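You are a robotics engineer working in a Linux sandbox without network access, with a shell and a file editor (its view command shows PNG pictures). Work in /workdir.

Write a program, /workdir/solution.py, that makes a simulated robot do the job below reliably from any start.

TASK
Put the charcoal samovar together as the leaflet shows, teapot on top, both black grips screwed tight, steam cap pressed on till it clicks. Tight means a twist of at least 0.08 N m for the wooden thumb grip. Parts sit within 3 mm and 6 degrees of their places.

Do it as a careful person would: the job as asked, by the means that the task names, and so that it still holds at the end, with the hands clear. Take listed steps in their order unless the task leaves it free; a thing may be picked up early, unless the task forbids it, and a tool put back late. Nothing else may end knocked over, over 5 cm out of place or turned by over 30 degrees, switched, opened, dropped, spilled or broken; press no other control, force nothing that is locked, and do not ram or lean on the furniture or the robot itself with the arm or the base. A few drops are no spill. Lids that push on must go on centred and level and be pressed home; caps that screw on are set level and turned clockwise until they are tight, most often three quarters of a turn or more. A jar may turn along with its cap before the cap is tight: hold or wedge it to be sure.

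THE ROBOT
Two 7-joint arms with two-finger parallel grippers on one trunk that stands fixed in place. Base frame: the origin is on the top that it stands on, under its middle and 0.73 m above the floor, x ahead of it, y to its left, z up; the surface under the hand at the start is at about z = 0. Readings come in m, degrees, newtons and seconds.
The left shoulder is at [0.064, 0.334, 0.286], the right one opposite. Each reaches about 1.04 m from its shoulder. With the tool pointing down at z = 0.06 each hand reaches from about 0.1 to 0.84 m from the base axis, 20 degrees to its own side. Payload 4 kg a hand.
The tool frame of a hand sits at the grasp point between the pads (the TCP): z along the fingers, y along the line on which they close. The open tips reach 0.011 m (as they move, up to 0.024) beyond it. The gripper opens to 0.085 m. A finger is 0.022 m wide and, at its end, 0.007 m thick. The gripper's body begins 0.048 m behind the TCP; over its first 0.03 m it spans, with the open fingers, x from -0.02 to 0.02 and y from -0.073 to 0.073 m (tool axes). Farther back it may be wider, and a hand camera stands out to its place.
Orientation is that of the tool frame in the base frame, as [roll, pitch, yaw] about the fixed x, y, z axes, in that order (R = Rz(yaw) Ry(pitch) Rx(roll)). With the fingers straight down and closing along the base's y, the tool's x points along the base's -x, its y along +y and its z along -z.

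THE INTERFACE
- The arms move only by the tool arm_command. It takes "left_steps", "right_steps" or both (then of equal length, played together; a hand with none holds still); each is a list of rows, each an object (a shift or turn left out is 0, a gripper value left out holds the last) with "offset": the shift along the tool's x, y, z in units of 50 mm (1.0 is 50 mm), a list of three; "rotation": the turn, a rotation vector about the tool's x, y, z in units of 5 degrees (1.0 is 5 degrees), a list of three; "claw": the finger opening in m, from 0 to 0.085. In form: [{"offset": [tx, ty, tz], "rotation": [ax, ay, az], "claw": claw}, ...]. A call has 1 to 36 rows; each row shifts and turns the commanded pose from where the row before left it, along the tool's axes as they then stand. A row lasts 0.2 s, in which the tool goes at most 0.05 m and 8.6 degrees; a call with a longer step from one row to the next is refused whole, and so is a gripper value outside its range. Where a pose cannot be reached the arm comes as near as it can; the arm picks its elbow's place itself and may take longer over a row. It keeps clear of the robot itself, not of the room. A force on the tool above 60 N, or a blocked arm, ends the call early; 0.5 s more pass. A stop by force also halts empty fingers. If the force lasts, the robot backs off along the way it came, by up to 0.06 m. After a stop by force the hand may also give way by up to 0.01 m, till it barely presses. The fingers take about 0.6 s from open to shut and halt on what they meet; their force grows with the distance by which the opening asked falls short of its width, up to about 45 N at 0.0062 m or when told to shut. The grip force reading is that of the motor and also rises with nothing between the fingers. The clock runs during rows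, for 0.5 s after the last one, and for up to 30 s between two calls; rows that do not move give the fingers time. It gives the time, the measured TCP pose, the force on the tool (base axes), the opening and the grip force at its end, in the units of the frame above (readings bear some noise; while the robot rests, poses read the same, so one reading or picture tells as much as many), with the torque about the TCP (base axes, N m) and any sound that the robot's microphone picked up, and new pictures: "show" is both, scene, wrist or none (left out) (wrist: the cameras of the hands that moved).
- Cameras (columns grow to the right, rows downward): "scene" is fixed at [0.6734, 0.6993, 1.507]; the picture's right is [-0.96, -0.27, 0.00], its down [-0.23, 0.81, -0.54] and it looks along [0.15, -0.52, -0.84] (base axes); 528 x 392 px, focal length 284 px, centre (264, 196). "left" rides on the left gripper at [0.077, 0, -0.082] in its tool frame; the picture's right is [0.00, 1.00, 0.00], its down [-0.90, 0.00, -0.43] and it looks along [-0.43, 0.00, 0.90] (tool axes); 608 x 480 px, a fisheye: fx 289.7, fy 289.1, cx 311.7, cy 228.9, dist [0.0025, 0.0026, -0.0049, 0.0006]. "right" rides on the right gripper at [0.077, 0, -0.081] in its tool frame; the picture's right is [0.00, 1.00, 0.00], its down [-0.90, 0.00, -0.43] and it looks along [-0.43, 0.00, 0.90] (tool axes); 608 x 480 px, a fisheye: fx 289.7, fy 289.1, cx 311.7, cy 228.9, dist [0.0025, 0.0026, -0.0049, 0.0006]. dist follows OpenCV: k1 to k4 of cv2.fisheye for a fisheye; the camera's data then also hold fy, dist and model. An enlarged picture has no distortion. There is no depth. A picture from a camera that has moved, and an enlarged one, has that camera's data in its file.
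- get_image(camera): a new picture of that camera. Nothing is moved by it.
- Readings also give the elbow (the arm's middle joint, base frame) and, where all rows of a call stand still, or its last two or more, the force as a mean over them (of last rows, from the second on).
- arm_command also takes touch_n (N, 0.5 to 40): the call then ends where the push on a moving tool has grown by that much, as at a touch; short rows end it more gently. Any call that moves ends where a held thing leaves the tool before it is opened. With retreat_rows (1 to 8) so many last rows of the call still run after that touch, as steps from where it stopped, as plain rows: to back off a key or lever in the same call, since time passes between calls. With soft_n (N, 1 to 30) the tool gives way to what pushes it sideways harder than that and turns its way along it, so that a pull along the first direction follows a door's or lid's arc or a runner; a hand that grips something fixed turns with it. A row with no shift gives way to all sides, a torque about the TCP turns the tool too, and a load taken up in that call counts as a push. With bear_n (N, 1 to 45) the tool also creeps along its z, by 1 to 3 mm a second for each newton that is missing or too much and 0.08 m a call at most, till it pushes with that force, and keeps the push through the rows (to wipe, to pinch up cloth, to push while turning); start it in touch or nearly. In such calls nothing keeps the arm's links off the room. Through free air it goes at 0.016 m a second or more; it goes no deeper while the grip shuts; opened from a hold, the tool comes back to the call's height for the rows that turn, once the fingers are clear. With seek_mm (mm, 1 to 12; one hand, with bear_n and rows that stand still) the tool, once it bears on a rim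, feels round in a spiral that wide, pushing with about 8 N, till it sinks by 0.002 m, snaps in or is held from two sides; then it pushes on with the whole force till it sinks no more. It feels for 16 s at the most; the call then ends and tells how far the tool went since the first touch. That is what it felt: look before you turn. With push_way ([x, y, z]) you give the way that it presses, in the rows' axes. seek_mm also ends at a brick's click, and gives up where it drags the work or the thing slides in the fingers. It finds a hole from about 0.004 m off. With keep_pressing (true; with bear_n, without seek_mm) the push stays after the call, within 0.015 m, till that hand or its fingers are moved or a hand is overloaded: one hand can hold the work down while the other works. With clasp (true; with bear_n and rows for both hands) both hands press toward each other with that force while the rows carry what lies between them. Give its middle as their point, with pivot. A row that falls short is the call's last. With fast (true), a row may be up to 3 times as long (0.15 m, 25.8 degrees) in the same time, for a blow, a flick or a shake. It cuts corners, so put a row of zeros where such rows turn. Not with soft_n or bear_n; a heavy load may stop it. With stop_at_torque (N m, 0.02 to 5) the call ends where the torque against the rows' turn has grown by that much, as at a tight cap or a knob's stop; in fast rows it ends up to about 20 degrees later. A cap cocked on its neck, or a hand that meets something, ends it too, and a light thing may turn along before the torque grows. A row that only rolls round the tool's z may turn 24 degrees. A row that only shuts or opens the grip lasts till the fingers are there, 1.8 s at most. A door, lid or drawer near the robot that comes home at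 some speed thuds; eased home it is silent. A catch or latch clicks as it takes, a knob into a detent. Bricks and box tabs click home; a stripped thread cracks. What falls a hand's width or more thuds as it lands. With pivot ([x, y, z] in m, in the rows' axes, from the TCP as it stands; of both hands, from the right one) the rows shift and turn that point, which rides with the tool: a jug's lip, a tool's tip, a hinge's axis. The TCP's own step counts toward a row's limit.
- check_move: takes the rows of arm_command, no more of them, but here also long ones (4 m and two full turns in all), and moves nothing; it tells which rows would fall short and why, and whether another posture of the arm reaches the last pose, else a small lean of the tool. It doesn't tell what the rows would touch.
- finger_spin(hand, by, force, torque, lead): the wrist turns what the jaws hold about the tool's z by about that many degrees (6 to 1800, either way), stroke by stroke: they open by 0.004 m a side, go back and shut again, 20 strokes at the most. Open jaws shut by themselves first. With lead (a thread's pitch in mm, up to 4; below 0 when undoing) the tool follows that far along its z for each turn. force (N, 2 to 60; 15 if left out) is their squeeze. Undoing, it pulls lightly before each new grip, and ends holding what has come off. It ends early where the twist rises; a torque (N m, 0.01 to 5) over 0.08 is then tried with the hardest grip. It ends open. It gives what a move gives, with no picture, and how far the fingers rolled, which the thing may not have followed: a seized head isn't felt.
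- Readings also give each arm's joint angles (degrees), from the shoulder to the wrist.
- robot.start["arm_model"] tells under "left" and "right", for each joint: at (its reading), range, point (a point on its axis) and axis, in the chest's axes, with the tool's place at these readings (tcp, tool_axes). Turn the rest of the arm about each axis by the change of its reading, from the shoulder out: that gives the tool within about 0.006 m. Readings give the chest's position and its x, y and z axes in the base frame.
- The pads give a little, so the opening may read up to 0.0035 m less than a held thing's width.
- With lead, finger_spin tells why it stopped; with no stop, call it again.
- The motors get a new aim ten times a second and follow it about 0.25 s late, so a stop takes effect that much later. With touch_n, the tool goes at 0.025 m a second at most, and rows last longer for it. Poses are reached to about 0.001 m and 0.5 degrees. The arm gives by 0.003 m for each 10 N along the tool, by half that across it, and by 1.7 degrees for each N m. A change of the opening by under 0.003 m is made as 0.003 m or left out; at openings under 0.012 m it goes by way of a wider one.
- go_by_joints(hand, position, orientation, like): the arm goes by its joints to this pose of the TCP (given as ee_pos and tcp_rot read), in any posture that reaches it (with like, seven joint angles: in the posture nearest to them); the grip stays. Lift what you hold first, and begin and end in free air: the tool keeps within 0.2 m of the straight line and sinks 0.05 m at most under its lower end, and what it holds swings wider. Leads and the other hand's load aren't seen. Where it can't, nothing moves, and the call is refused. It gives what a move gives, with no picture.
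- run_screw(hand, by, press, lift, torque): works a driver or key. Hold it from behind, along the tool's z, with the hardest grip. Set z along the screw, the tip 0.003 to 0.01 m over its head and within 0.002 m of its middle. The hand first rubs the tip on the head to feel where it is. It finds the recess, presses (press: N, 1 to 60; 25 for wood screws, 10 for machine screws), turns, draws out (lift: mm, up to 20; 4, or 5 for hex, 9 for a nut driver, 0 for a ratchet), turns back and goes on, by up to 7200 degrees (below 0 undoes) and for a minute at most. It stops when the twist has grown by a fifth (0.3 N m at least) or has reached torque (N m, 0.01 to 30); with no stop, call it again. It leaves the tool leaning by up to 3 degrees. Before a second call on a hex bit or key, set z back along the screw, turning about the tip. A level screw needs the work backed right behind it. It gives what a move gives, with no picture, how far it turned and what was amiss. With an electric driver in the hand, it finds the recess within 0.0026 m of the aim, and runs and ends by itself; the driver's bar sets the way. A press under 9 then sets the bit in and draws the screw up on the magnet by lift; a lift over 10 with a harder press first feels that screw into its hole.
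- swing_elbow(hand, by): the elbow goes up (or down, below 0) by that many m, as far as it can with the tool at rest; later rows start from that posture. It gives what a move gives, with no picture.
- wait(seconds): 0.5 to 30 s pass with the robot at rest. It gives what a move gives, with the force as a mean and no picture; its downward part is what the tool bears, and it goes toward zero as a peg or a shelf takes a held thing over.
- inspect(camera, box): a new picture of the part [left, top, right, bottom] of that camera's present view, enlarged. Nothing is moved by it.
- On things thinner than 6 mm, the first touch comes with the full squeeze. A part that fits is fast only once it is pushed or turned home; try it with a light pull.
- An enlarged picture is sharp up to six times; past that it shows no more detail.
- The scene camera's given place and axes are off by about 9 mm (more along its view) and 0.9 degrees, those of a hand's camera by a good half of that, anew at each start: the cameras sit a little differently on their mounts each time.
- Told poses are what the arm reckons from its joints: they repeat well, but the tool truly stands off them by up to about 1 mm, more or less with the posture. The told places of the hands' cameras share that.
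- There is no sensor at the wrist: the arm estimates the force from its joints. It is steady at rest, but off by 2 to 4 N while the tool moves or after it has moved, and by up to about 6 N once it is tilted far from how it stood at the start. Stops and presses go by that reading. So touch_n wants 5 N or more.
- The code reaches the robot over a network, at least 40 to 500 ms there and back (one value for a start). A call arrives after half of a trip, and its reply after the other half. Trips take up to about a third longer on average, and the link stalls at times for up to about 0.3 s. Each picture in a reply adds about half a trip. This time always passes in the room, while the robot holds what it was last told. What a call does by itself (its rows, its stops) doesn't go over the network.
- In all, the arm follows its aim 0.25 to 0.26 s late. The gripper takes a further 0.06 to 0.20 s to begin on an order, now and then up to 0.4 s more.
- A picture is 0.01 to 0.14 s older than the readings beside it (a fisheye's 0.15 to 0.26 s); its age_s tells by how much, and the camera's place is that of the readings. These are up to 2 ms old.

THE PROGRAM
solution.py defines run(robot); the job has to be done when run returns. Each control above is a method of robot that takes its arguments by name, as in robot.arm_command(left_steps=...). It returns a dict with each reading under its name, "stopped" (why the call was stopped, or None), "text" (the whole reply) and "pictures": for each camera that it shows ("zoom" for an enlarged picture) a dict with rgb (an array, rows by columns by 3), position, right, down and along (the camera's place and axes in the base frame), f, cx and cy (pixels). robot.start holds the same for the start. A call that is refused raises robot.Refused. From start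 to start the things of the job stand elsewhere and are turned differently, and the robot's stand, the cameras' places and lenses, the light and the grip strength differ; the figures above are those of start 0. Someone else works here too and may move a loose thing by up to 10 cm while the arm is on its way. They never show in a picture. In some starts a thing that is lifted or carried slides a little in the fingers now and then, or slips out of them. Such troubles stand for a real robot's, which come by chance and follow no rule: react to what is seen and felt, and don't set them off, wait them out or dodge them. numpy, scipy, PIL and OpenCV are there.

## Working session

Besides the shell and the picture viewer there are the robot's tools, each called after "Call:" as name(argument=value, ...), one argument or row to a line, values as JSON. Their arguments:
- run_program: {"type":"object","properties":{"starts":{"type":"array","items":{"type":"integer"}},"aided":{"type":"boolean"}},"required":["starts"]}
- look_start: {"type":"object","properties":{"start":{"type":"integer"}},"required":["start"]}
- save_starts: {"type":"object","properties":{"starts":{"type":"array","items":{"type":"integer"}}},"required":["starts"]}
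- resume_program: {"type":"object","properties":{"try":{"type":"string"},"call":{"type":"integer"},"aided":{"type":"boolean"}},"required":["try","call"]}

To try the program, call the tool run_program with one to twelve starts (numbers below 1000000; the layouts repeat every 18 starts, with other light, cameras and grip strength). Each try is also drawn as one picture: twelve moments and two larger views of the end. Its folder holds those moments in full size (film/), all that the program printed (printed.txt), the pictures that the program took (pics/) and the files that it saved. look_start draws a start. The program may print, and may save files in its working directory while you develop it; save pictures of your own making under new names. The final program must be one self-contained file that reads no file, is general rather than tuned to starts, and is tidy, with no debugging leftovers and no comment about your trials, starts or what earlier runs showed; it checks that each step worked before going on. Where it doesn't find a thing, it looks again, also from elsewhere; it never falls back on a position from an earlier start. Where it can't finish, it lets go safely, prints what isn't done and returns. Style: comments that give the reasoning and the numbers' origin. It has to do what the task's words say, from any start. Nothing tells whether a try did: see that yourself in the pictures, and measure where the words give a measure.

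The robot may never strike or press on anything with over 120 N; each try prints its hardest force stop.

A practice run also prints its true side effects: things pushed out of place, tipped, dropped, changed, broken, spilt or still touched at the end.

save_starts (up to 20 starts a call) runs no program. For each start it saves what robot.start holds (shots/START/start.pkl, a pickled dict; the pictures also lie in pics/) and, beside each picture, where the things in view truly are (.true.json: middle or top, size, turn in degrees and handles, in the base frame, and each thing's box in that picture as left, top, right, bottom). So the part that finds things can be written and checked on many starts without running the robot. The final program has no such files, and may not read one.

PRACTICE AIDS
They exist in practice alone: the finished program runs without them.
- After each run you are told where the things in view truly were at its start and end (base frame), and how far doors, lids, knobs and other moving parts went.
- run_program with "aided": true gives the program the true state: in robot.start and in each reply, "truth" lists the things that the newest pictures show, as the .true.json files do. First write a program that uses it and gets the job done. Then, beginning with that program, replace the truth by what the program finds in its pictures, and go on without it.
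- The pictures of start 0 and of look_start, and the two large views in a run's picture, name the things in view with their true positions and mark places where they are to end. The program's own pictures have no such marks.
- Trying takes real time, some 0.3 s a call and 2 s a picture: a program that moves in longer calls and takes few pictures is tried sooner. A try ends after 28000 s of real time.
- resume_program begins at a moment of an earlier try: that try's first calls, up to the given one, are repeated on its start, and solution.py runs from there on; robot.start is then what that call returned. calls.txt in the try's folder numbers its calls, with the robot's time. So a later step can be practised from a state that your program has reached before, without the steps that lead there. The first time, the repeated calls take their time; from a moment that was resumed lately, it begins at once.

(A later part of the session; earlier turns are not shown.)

View /workdir/viz/a.png

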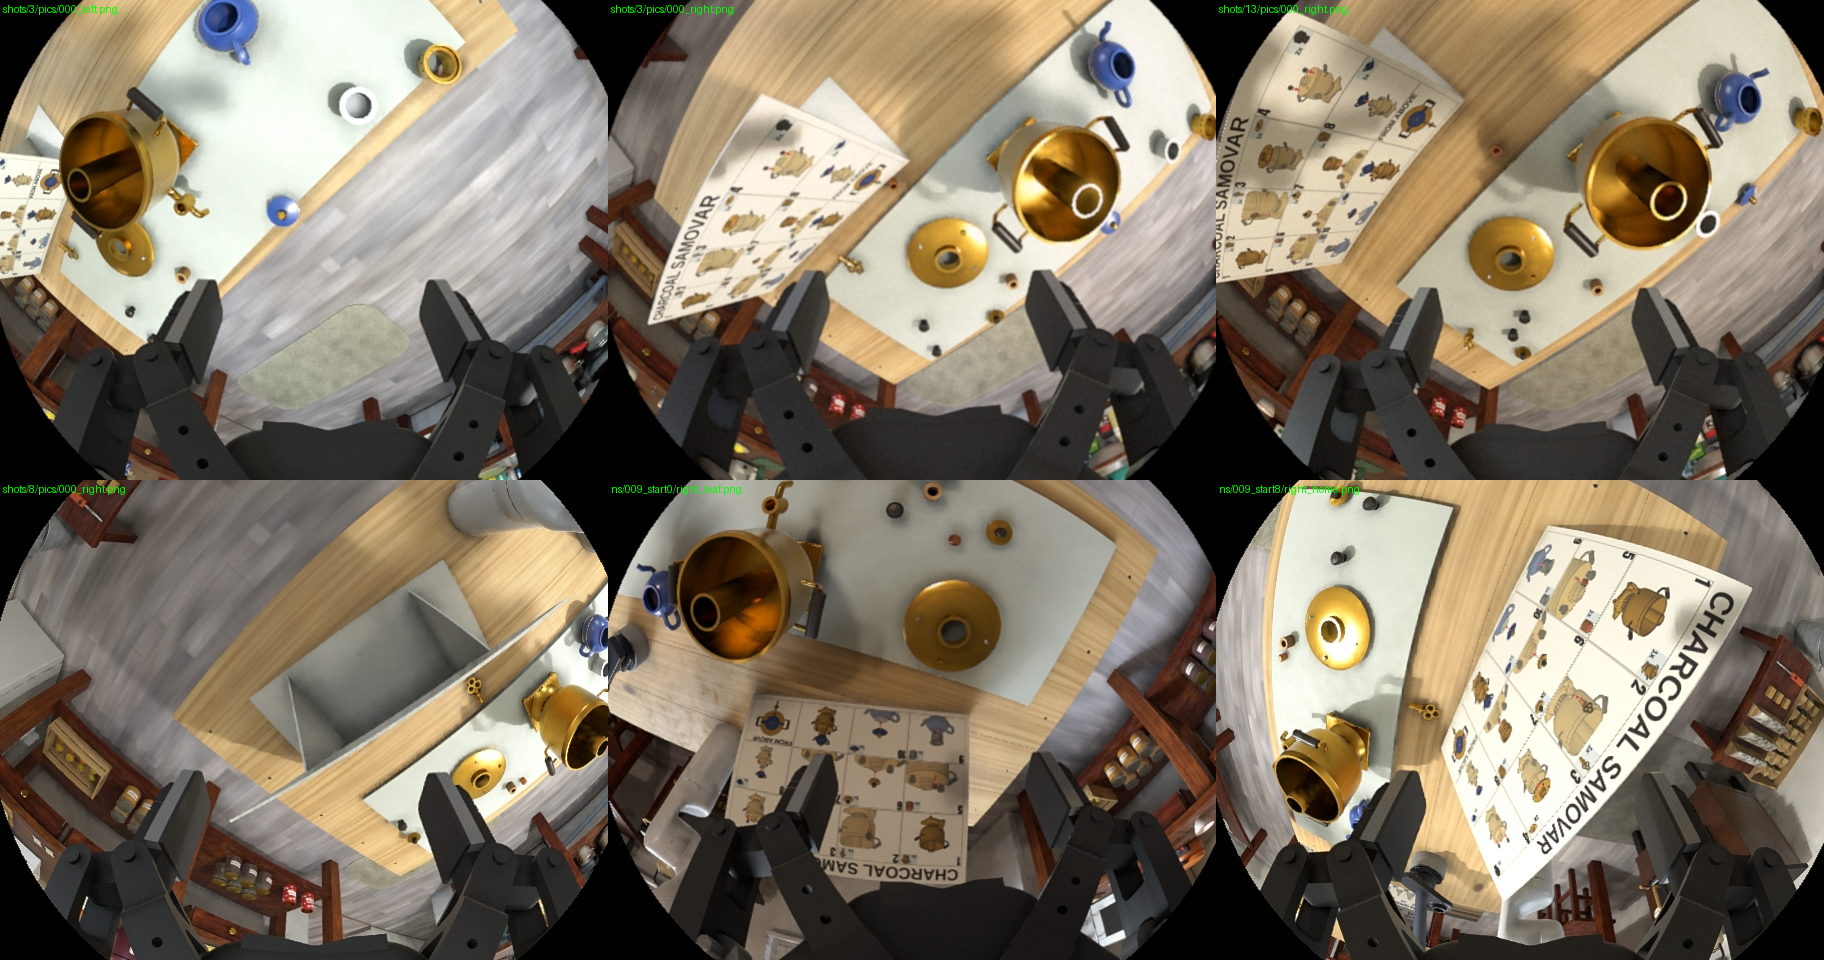

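```bash
cd /workdir && ls -la . dev dev/src && wc -l dev/src/*.py
```

```text
.:
total 116
drwxr-xr-x  8 agent agent  4096 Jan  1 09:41 .
drwxr-xr-x 22 root  root   4096 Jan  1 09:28 ..
drwxr-xr-x  3 agent agent  4096 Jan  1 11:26 dev
drwxr-xr-x  2 agent agent  4096 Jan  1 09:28 pics
drwxr-xr-x 16 agent agent  4096 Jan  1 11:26 runs
drwxr-xr-x 19 agent agent  4096 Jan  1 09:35 shots
-rw-r--r--  1 agent agent 79272 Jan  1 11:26 solution.py
drwxr-xr-x  3 agent agent  4096 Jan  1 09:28 start0
drwxr-xr-x  2 agent agent  4096 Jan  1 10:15 viz

dev:
total 128
drwxr-xr-x 3 agent agent 4096 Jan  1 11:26 .
drwxr-xr-x 8 agent agent 4096 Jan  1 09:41 ..
-rwxr-xr-x 1 agent agent  191 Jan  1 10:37 build.sh
-rw-r--r-- 1 agent agent 1599 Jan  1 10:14 dim.py
-rw-r--r-- 1 agent agent 1461 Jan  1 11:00 dv.py
-rw-r--r-- 1 agent agent 2778 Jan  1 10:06 e1.py
-rw-r--r-- 1 agent agent 1455 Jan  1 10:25 e2.py
-rw-r--r-- 1 agent agent  900 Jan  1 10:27 e3.py
-rw-r--r-- 1 agent agent 2383 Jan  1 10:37 e4.py
-rw-r--r-- 1 agent agent 2457 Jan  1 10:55 e5.py
-rw-r--r-- 1 agent agent 4015 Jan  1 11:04 e6.py
-rw-r--r-- 1 agent agent 4701 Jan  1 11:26 e7.py
-rw-r--r-- 1 agent agent 3720 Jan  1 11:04 hooks.py
-rw-r--r-- 1 agent agent  323 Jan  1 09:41 k.py
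-rw-r--r-- 1 agent agent 2292 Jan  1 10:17 models0.py
-rw-r--r-- 1 agent agent 1236 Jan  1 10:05 rect.py
-rwxr-xr-x 1 agent agent  267 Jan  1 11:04 resume.sh
-rw-r--r-- 1 agent agent  763 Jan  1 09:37 sheet.py
drwxr-xr-x 2 agent agent 4096 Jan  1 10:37 src
-rw-r--r-- 1 agent agent  886 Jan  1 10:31 t1.py
-rw-r--r-- 1 agent agent 2361 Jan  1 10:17 t2.py
-rw-r--r-- 1 agent agent  834 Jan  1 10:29 t3.py
-rw-r--r-- 1 agent agent 1436 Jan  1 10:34 t4.py
-rw-r--r-- 1 agent agent 1551 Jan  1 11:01 t5.py
-rw-r--r-- 1 agent agent 1238 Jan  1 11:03 t6.py
-rw-r--r-- 1 agent agent 1680 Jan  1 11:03 t7.py
-rw-r--r-- 1 agent agent 1705 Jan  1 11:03 t8.py
-rw-r--r-- 1 agent agent  731 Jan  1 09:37 tab.py
-rw-r--r-- 1 agent agent 1066 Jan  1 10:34 truthscene.py
-rw-r--r-- 1 agent agent 6313 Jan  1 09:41 xlib.py

dev/src:
total 84
drwxr-xr-x 2 agent agent 4096 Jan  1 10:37 .
drwxr-xr-x 3 agent agent 4096 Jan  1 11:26 ..
-rw-r--r-- 1 agent agent 2624 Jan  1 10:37 10_math.py
-rw-r--r-- 1 agent agent 7642 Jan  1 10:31 20_shape.py
-rw-r--r-- 1 agent agent 6260 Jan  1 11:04 30_parts.py
-rw-r--r-- 1 agent agent 2619 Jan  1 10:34 35_hand.py
-rw-r--r-- 1 agent agent 7191 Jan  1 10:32 40_fit.py
-rw-r--r-- 1 agent agent 3349 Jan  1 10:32 45_search.py
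-rw-r--r-- 1 agent agent 6913 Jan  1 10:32 50_arm.py
-rw-r--r-- 1 agent agent 4713 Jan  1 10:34 60_scene.py
-rw-r--r-- 1 agent agent 4820 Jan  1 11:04 65_eyes.py
-rw-r--r-- 1 agent agent 8955 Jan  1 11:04 70_plan.py
-rw-r--r-- 1 agent agent 2828 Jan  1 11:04 80_task.py
  101 dev/src/10_math.py
  128 dev/src/20_shape.py
  102 dev/src/30_parts.py
   51 dev/src/35_hand.py
  123 dev/src/40_fit.py
   63 dev/src/45_search.py
  119 dev/src/50_arm.py
   90 dev/src/60_scene.py
   84 dev/src/65_eyes.py
  151 dev/src/70_plan.py
   62 dev/src/80_task.py
 1074 total
```

```bash
cd /workdir && cat dev/src/10_math.py dev/src/20_shape.py
```

```text
import itertools
from collections import namedtuple

import cv2
import numpy as np
from scipy.optimize import least_squares
from scipy.spatial.transform import Rotation

MM = 0.001
DEG = np.pi / 180
X, Y, Z = np.eye(3)


class Trouble(Exception):
    """A step did not go as planned; another look and another attempt may mend it."""


# ---------------------------------------------------------------- rigid motions (4 x 4 matrices, metres, radians)

def unit(v):
    v = np.asarray(v, float)
    return v / (np.linalg.norm(v, axis=-1, keepdims=True) + 1e-12)


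def frame(rotation=np.eye(3), position=(0, 0, 0)):
    """A pose, or a stack of poses if either argument is a stack."""
    pose = np.zeros(np.broadcast_shapes(np.shape(rotation)[:-2], np.shape(position)[:-1]) + (4, 4))
    pose[..., :3, :3], pose[..., :3, 3], pose[..., 3, 3] = rotation, position, 1
    return pose


def shift(v):
    return frame(position=v)


def turn(vector):
    return frame(Rotation.from_rotvec(vector).as_matrix())


def raised(pose, height):
    return shift(np.multiply.outer(height, Z)) @ pose


def inverse(pose):
    return np.linalg.inv(pose)


def carry(pose, points):
    """Points as moved by a pose, or by each of a stack of poses."""
    if pose.ndim > 2:
        return np.asarray(points) @ pose[..., :3, :3].swapaxes(-1, -2) + pose[..., None, :3, 3]
    return np.asarray(points) @ pose[:3, :3].T + pose[:3, 3]


def nudge(x):
    """The small motion with shift x[:3] and rotation vector x[3:6]."""
    return frame(cv2.Rodrigues(np.asarray(x[3:6], float))[0], x[:3])


def rotation_vector(pose):
    return Rotation.from_matrix(pose[..., :3, :3]).as_rotvec()


def swing(a, b):
    """The smallest turn that takes direction a to direction b."""
    axis = np.cross(a, b)
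    if np.linalg.norm(axis) < 1e-9:
        axis = np.cross(a, X if abs(a[0]) < 0.9 else Y)
    return turn(unit(axis) * angle_between(a, b))


def angle_between(a, b):
    return np.arccos(np.clip((unit(a) * unit(b)).sum(-1), -1, 1))


def heading(v):
    return np.arctan2(v[..., 1], v[..., 0])


def level(angle):
    return np.stack([np.cos(angle), np.sin(angle), np.zeros_like(angle)], -1)


def wrap(angle):
    return (angle + np.pi) % (2 * np.pi) - np.pi


def standing(position, yaw=0.0):
    return shift(position) @ turn(np.multiply.outer(yaw, Z))


def spins(count):
    """Turns about z that divide the full circle evenly."""
    return standing((0, 0, 0), np.arange(count) * 2 * np.pi / count)


def apart(a, b):
    """The distance of two places as seen from above."""
    return np.linalg.norm((np.asarray(a) - b)[..., :2], axis=-1)



# ---------------------------------------------------------------- shapes and the edges that they show

def lathe(profile, at=(0, 0, 0), axis=Z):
    """A turned piece. Its closed profile is (radius, height) pairs in mm: out along the foot, up, and back in."""
    return np.reshape(profile, (-1, 2)) * MM, shift(np.array(at) * MM) @ swing(Z, unit(axis))


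def rod(a, b, radius):
    length = np.linalg.norm(np.subtract(b, a))
    return lathe([0, 0, radius, 0, radius, length, 0, length], a, np.subtract(b, a))


def bent_rod(corners, radius):
    return [rod(a, b, radius) for a, b in zip(corners, corners[1:])]


def block(low, high, pose=np.eye(4)):
    """A box between two opposite corners (mm), as half its size and the pose of its middle."""
    return np.subtract(high, low) * MM / 2, pose @ shift(np.add(high, low) * MM / 2)


FAR = 30 * MM  # gaps wider than this are all alike


class Shape:
    """A rigid thing of turned pieces, tubes (their ends draw no edge), wires (edges only) and blocks (bulk only)."""

    def __init__(self, pieces=(), tubes=(), wires=(), blocks=()):
        self.pieces, self.wires, self.blocks = [*pieces, *tubes], np.reshape(wires, (-1, 2, 3)) * MM, blocks
        rings, bands = [], []
        cloud = [carry(pose, half * np.array(list(itertools.product((-1, 1), repeat=3)))) for half, pose in blocks]
        for k, (profile, pose) in enumerate(self.pieces):
            cloud += [carry(pose, r * level(np.arange(0, 2 * np.pi, min(0.008 / r, 0.5))) + z * Z)
                      for r, z in profile if r > 0]
            ahead = np.roll(profile, -1, 0)
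            normal = unit((ahead - profile) @ [[0, -1], [1, 0]])
            for i, (r, z) in enumerate(profile):
                if max(r, ahead[i, 0]) > 0:
                    bands.append([*pose[:3, 3], *pose[:3, 2], r, z, *ahead[i], *normal[i]])
                if r > 0 and k < len(pieces):
                    rings.append((pose, r, z, normal[i - 1], normal[i]))
        self.rings, self.bands, self.sampled = rings, np.reshape(bands, (-1, 12)), {}
        self.cloud = np.concatenate(cloud)
        self.low, self.high = self.cloud.min(0), self.cloud.max(0)
        self.middle = (self.low + self.high) / 2
        self.radius = np.linalg.norm(self.cloud - self.middle, axis=1).max()

    def distance(self, points):
        """How far points (own axes) are outside the shape, up to FAR; below zero inside."""
        gap = np.full(len(points), FAR)
        near = np.flatnonzero(((points > self.low - FAR) & (points < self.high + FAR)).all(1))
        for profile, pose in self.pieces if len(near) else ():
            x, y, z = ((points[near] - pose[:3, 3]) @ pose[:3, :3]).T
            flat = np.column_stack([np.hypot(x, y), z])
            close = ((flat > profile.min(0) - FAR) & (flat < profile.max(0) + FAR)).all(1)
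            (dr, dz), (run_r, run_z) = flat[close].T[..., None] - profile.T[:, None], (np.roll(profile, -1, 0) - profile).T
            s = np.clip((dr * run_r + dz * run_z) / (run_r ** 2 + run_z ** 2), 0, 1)
            walls_beyond = (((dz < 0) != (dz < run_z)) & ((dr * run_z < dz * run_r) == (run_z > 0))).sum(1)
            here = np.hypot(dr - s * run_r, dz - s * run_z).min(1) * (1 - 2 * (walls_beyond % 2))
            gap[near[close]] = np.minimum(gap[near[close]], here)
        for half, pose in self.blocks:
            over = np.abs((points[near] - pose[:3, 3]) @ pose[:3, :3]) - half
            gap[near] = np.minimum(gap[near], np.linalg.norm(np.maximum(over, 0), axis=1) + np.minimum(over.max(1), 0))
        return gap

    def ring_points(self, step):
        """Points round every corner of the profiles, with their tangents and the normals of the two faces there."""
        if step not in self.sampled:
            out = [np.zeros((0, 4, 3))]
            for pose, r, z, before, after in self.rings:
                t = np.linspace(0, 2 * np.pi, max(8, int(2 * np.pi * r / step)), endpoint=False)[:, None]
                out_ward, axis = np.cos(t) * pose[:3, 0] + np.sin(t) * pose[:3, 1], pose[:3, 2]
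                out.append(np.stack([pose[:3, 3] + r * out_ward + z * axis, np.cross(axis, out_ward),
                                     before[0] * out_ward + before[1] * axis,
                                     after[0] * out_ward + after[1] * axis], 1))
            self.sampled[step] = np.concatenate(out).transpose(1, 0, 2)
        return self.sampled[step]

    def hits(self, eye, points):
        """Where the rays from eye (0) through points (1) meet the surface: (rays, bands, 2), inf for a miss."""
        centre, axis, (r0, z0, r1, z1, nr, nz) = self.bands[:, :3], self.bands[:, 3:6], self.bands[:, 6:].T
        ray, off = points - eye, eye - centre
        z_eye, z_ray = (off * axis).sum(1), ray @ axis.T
        rr = (ray * ray).sum(1)[:, None] - z_ray ** 2, ray @ off.T - z_eye * z_ray, (off * off).sum(1) - z_eye ** 2
        k0, k1 = nr * r0 + nz * (z0 - z_eye), -nz * z_ray
        a, b, c = nr ** 2 * rr[0] - k1 ** 2, nr ** 2 * rr[1] - k0 * k1, nr ** 2 * rr[2] - k0 ** 2
        square = np.where(np.abs(nr) < 1e-6, 0, b * b - a * c)
        out = []
        for sign in (-1, 1):
            t = (-b + sign * np.sqrt(np.maximum(square, 0))) / (a + 1e-30)
            dr = np.sqrt(np.maximum(rr[0] * t * t + 2 * rr[1] * t + rr[2], 0)) - r0
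            dz = z_eye + t * z_ray - z0
            along = (dr * (r1 - r0) + dz * (z1 - z0)) / ((r1 - r0) ** 2 + (z1 - z0) ** 2)
            real = (square >= 0) & (along >= 0) & (along <= 1) & (np.abs(dr * nr + dz * nz) < 1e-5)
            out.append(np.where(real, t, np.inf))
        return np.stack(out, 2)

    def edges(self, eye, step):
        """The edges seen from eye (own axes), about step apart: points, tangents, outward normals, is-outline."""
        step = 1.25 ** round(np.log(step) / np.log(1.25))
        point, tangent, before, after = self.ring_points(step)
        front = [((eye - point) * n).sum(1) > 0 for n in (before, after)]
        # Corners blunter than about 40 degrees look rounded and show only where they form the outline.
        keep = (front[0] != front[1]) | (front[0] & ((before * after).sum(1) < np.cos(40 * DEG)))
        found = [(point[keep], tangent[keep], unit(before + after)[keep])]
        for band in self.bands:
            centre, axis, (r0, z0, r1, z1, nr, nz) = band[:3], band[3:6], band[6:]
            height = (eye - centre) @ axis
            toward = eye - centre - height * axis
            graze = (nr * r0 - nz * (height - z0)) / (nr * np.linalg.norm(toward) + 1e-12)
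            count = round(np.hypot(r1 - r0, z1 - z0) / step)
            if nr > 0 and abs(graze) < 1 and count:
                toward, s = unit(toward), (np.arange(count)[:, None] + 0.5) / count
                sideways = np.sqrt(1 - graze ** 2) * np.cross(axis, toward)
                for out_ward in (graze * toward + sideways, graze * toward - sideways):
                    run = (r1 - r0) * out_ward + (z1 - z0) * axis
                    found.append((centre + r0 * out_ward + z0 * axis + s * run, unit(run) + 0 * s,
                                  nr * out_ward + nz * axis + 0 * s))
        for a, b in self.wires:
            count = max(1, round(np.linalg.norm(b - a) / step))
            s = (np.arange(count)[:, None] + 0.5) / count
            found.append((a + s * (b - a), unit(b - a) + 0 * s, Z + 0 * s))
        point, tangent, normal = (np.concatenate(v) for v in zip(*found))
        first = self.hits(eye, point + 0.08 * MM * normal).min((1, 2), initial=np.inf)
        seen = first > 1
        return point[seen], tangent[seen], normal[seen], np.isinf(first[seen])
```

```bash
cd /workdir && cat dev/src/30_parts.py dev/src/35_hand.py
```

```text
# ---------------------------------------------------------------- the samovar set (mm, measured from pictures)

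BOARD_TOP = 12 * MM
BOARD_HALF = np.array([460, 165]) * MM

# An upright stretch, on the part's axis or x beside it, that the pads may pinch in any of turns about it.
Hold = namedtuple("Hold", "low high width turns x", defaults=[spins(24), 0])


class Thing:
    """Something on the table. pose (foot of its axis, z up along it) is None until it has been found."""

    def __init__(self, name, shape, pose=None):
        self.name, self.shape, self.pose = name, shape, pose

    @property
    def middle(self):
        return carry(self.pose, self.shape.middle)


class Part(Thing):
    """A loose part and where it belongs: at seat in its host's axes, in any of turns about its own axis.

    It first meets the host entry mm above that, is let go drop mm above it, and the hand may lean by lean degrees.
    """

    def __init__(self, name, shape, holds, host, seat, entry, turns=spins(24), drop=0, lean=35):
        super().__init__(name, shape)
        self.holds, self.host, self.seat, self.turns = holds, host, shift(np.array(seat) * MM), turns
        self.entry, self.drop, self.lean = entry * MM, drop * MM, lean * DEG
        self.round = len(turns) > 2
        self.mounted = False

    def seats(self):
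        return self.footing() @ self.seat @ self.turns

    def footing(self):
        """The host's pose; a round host may stand in any turn, so the body's heading stands in for its own."""
        host = self.host
        if not isinstance(host, Part) or not host.round:
            return host.pose
        return host.pose @ turn(Z * heading((inverse(host.pose) @ host.footing())[:3, 0]))


def samovar_set():
    """The body, and the loose parts in the leaflet's order. The tap points along -y, the handles lie on the x axis."""
    body = Thing("samovar body", Shape(
        [lathe([67.8, 85, 71.4, 85, 71.4, 152, 73.4, 153.5, 71.9, 165, 67.8, 165]),
         lathe([15.8, 60, 19, 60, 19, 200, 15.8, 200]),
         lathe([0, 70, 11, 70, 11, 98, 7.2, 98, 6.1, 96.8, 6.1, 76, 0, 76], (0, -100, 0)),
         rod((98, -23.7, 145), (98, 23.7, 145), 7.1), rod((-98, -23.7, 145), (-98, 23.7, 145), 7.1)],
        [lathe([0, 48, 40, 50, 58, 60, 68, 74, 71, 85, 67.8, 85, 55, 66, 0, 62]),
         rod((0, -70, 84), (0, -91, 84), 6.3), *bent_rod([(0, -109, 82), (0, -122, 82), (0, -128, 77), (0, -130, 60)], 4.6)],
        blocks=[block((-52, -52, 0), (52, 52, 50)), block((66, -30, 120), (102, 30, 146)),
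                block((-102, -30, 120), (-66, 30, 146))]))
    bow = [lathe([4.45, 0, 5.7, -2.17, 8.2, -2.17, 9.45, 0, 8.2, 2.17, 5.7, 2.17], at, Y)
           for at in ((-8, 0, 38), (8, 0, 38), (0, 0, 50))]
    key = Part("tap key", Shape([lathe([0, 0, 4, 0, 5.5, 1.5, 5.5, 20, 9, 20, 9, 24, 4, 24, 4, 32, 0, 32]), *bow]),
               [Hold(41, 59, 4.3, spins(2)), Hold(36, 40, 34.9, spins(4)[1::2])], body, (0, -100, 78), 20, spins(2))
    studs = [lathe([0, 11, 2.4, 11, 2.4, 18.6, 1.5, 19.4, 0, 19.4], (x, 0, 0)) for x in (-55, 55)]
    vent = lathe([0, 11, 4.2, 11, 4.2, 18.8, 0, 18.8], (0, -55, 0))
    cover = Part("ring cover", Shape([lathe([19.8, 5.5, 65.4, 5.5, 65.4, 0, 67.3, 0, 67.3, 5.5, 74, 5.5, 74, 8.5,
                                             60, 11.6, 25, 11.6, 25, 25.6, 19.8, 25.6]), *studs, vent]),
                 [Hold(13, 25.6, 50)], body, (0, 0, 159.5), 36, spins(1))
    grips = [Part(f"{side} thumb grip", Shape([lathe([2.75, 0, 8, 0, 6.5, 6, 11, 11, 11.5, 21.1, 8, 25.2, 0, 26,
                                                      0, 10, 2.75, 10])]),
                  [Hold(14, 21.1, 23)], cover, (x, 0, 11.6), 7.8, lean=0) for side, x in (("left", -55), ("right", 55))]
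    cap = Part("steam cap", Shape([lathe([5.4, 0, 8, 0, 8, 14.4, 5, 17.5, 0, 17.5, 0, 12, 4.5, 12, 4.5, 1])]),
               [Hold(0, 14.4, 16)], cover, (0, -55, 11.6), 7.2)
    damper = Part("chimney damper", Shape([lathe([0, 0, 14.2, 0, 15.2, 1, 15.2, 8, 18.5, 8, 18.5, 11, 7, 11, 7, 23,
                                                  5, 25, 0, 25])]),
                  [Hold(11, 23, 14), Hold(8, 11, 37)], body, (0, 0, 192), 8)
    crown = Part("teapot crown", Shape([lathe([20.8, 0, 23.5, 0, 23.5, 18, 29, 30, 29, 46, 25.7, 46, 25.7, 42.5,
                                               19.8, 38, 19.8, 1])]),
                 [Hold(30, 46, 58)], body, (0, 0, 185.5), 18)
    handle = [(x, 0, z) for x, z in ((-35, 50), (-55.4, 54.7), (-63.5, 52.5), (-68.4, 45.3), (-68.1, 33.4), (-62, 25.3),
                                     (-39, 21.6))]
    spout = [(41, 0, 26.7), (56, 0, 34.3), (62.4, 0, 54.3), (70, 0, 62)]
    pot = Part("brewing teapot", Shape([lathe([0, 0, 24, 0, 24, 4, 30, 10, 39.3, 20, 43.3, 33, 40.8, 40, 37.5, 48,
                                               33.5, 53.5, 26, 59, 26, 64, 21.9, 64, 21.9, 57, 38, 36, 38, 25, 0, 5])],
                                       bent_rod(handle, 4.6) + bent_rod(spout, 5.1)),
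               [Hold(21, 31, 9.5, spins(2)[1:], -60)], crown, (0, 0, 42.5), 4, spins(1))
    infuser = Part("leaf infuser", Shape([lathe([0, 0, 18.8, 0, 20.8, 2, 20.8, 35, 25.5, 35, 25.5, 37, 18.1, 37,
                                                 18.1, 3, 0, 3])]),
                   [Hold(35, 37, 51)], pot, (0, 0, 29), 35, drop=5)
    lid = Part("teapot cover", Shape([lathe([0, 0, 16.5, 0, 17.7, 1.2, 17.7, 7, 25.5, 7, 25.5, 10, 7, 16, 7, 26,
                                             4, 29, 0, 29])]),
               [Hold(16, 26, 14), Hold(7, 10, 51)], infuser, (0, 0, 30), 7)
    return body, [key, cover, *grips, cap, damper, crown, pot, infuser, lid]


def furnishings():
    """The board, the wooden peg that stands on it, and the leaflet; origins lie on the table, x along the long side."""
    x, y = BOARD_HALF / MM
    corners = [(-x, -y, 12), (x, -y, 12), (x, y, 12), (-x, y, 12)]
    board = Shape(wires=list(zip(corners, corners[1:] + corners[:1])), blocks=[block((-x, -y, 0), (x, y, 12))])
    peg = Shape([lathe([0, 0, 10, 0, 10, 24, 6, 24, 6, 4, 0, 4])])
    card = turn(-X * 30 * DEG)
    leaflet = Shape(blocks=[block((-210, 0, 0), (210, 40, 305), card)])
    return Thing("board", board), Thing("peg", peg), Thing("leaflet", leaflet)


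# ---------------------------------------------------------------- the hand's outline (tool axes)

OPEN = 0.085
DOWN = turn(Y * np.pi)
MOUNT = frame(np.column_stack([Y, unit([-0.9028, 0, -0.43]), unit([-0.43, 0, 0.9028])]), (0.0769, 0, -0.0818))
PAD_HALF, PAD_LENGTH = 11 * MM, 37.5 * MM


def tip_reach(opening):
    """How far the finger tips stand beyond the TCP: the pads swing on 57 mm links, from 11 mm (open) to 24 mm."""
    return np.sqrt(0.05715 ** 2 - (opening / 2 - 0.0049) ** 2) - 0.0326


def hand_bars(opening):
    """The hand as bars, in mm: the two ends (y, z) of the middle line, half the width, and the span in x."""
    face, tip = opening / 2 / MM, tip_reach(opening) / MM
    joint, elbow = (face + 8, tip - 45), (face + 26, tip - 50)
    finger = [((face + 3.3, tip), (face + 3.3, tip - 37.5), 3.3, -11, 11),
              ((face + 10, tip - 6), (face + 10, tip - 42), 3.5, -7.5, 7.5),
              ((face + 7, tip - 38), (12.7, -80), 7, -19, 19),
              (joint, (face + 32, tip - 50), 7, -13.5, 13.5),
              (elbow, (63, -108 + 1.4 * tip), 7, -14, 14)]
    mirrored = [((-a[0], a[1]), (-b[0], b[1]), *rest) for a, b, *rest in finger]
    return finger + mirrored + [((0, -46), (0, -78), 27, -17, 17), ((0, -78), (0, -140), 40, -36, 36)]


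UNSEEN_BARS = [((0, -140), (0, -300), 43, -43, 43), ((0, -72), (0, -126), 20, 36, 90)]  # the wrist and the camera


def bar_points(bar, gap):
    """Points on a bar's surface, at most gap (mm) apart."""
    a, b, half, x0, x1 = np.array(bar[0], float), np.array(bar[1], float), *bar[2:]
    counts = [int(size / gap) + 2 for size in (np.linalg.norm(b - a), 2 * half, x1 - x0)]
    grid = np.stack(np.meshgrid(*[np.linspace(0, 1, n) for n in counts]), -1).reshape(-1, 3)
    s, t, u = grid[((grid == 0) | (grid == 1)).any(1)].T
    flat = a + s[:, None] * (b - a) + (2 * t[:, None] - 1) * half * (unit(b - a) @ [[0, 1], [-1, 0]])
    return np.column_stack([x0 + u * (x1 - x0), flat]) * MM


def hand_points(opening, gap):
    """Points on the hand's surface: gap (mm) apart on the fingers, twice that on the bulkier pieces behind them."""
    return np.concatenate([bar_points(bar, gap if bar[2] < 10 else 2 * gap) for bar in hand_bars(opening) + UNSEEN_BARS])


def tip_points(opening):
    """Points on the pads' ends, where a grasp is tightest; the inner ones keep 1.5 mm off what is pinched."""
    across = np.linspace(-PAD_HALF, PAD_HALF, 9)
    return np.array([(x, side * (opening / 2 + depth * MM), tip_reach(opening))
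                     for side in (-1, 1) for depth, xs in ((1.5, across), (6.6, across[::8])) for x in xs])
```

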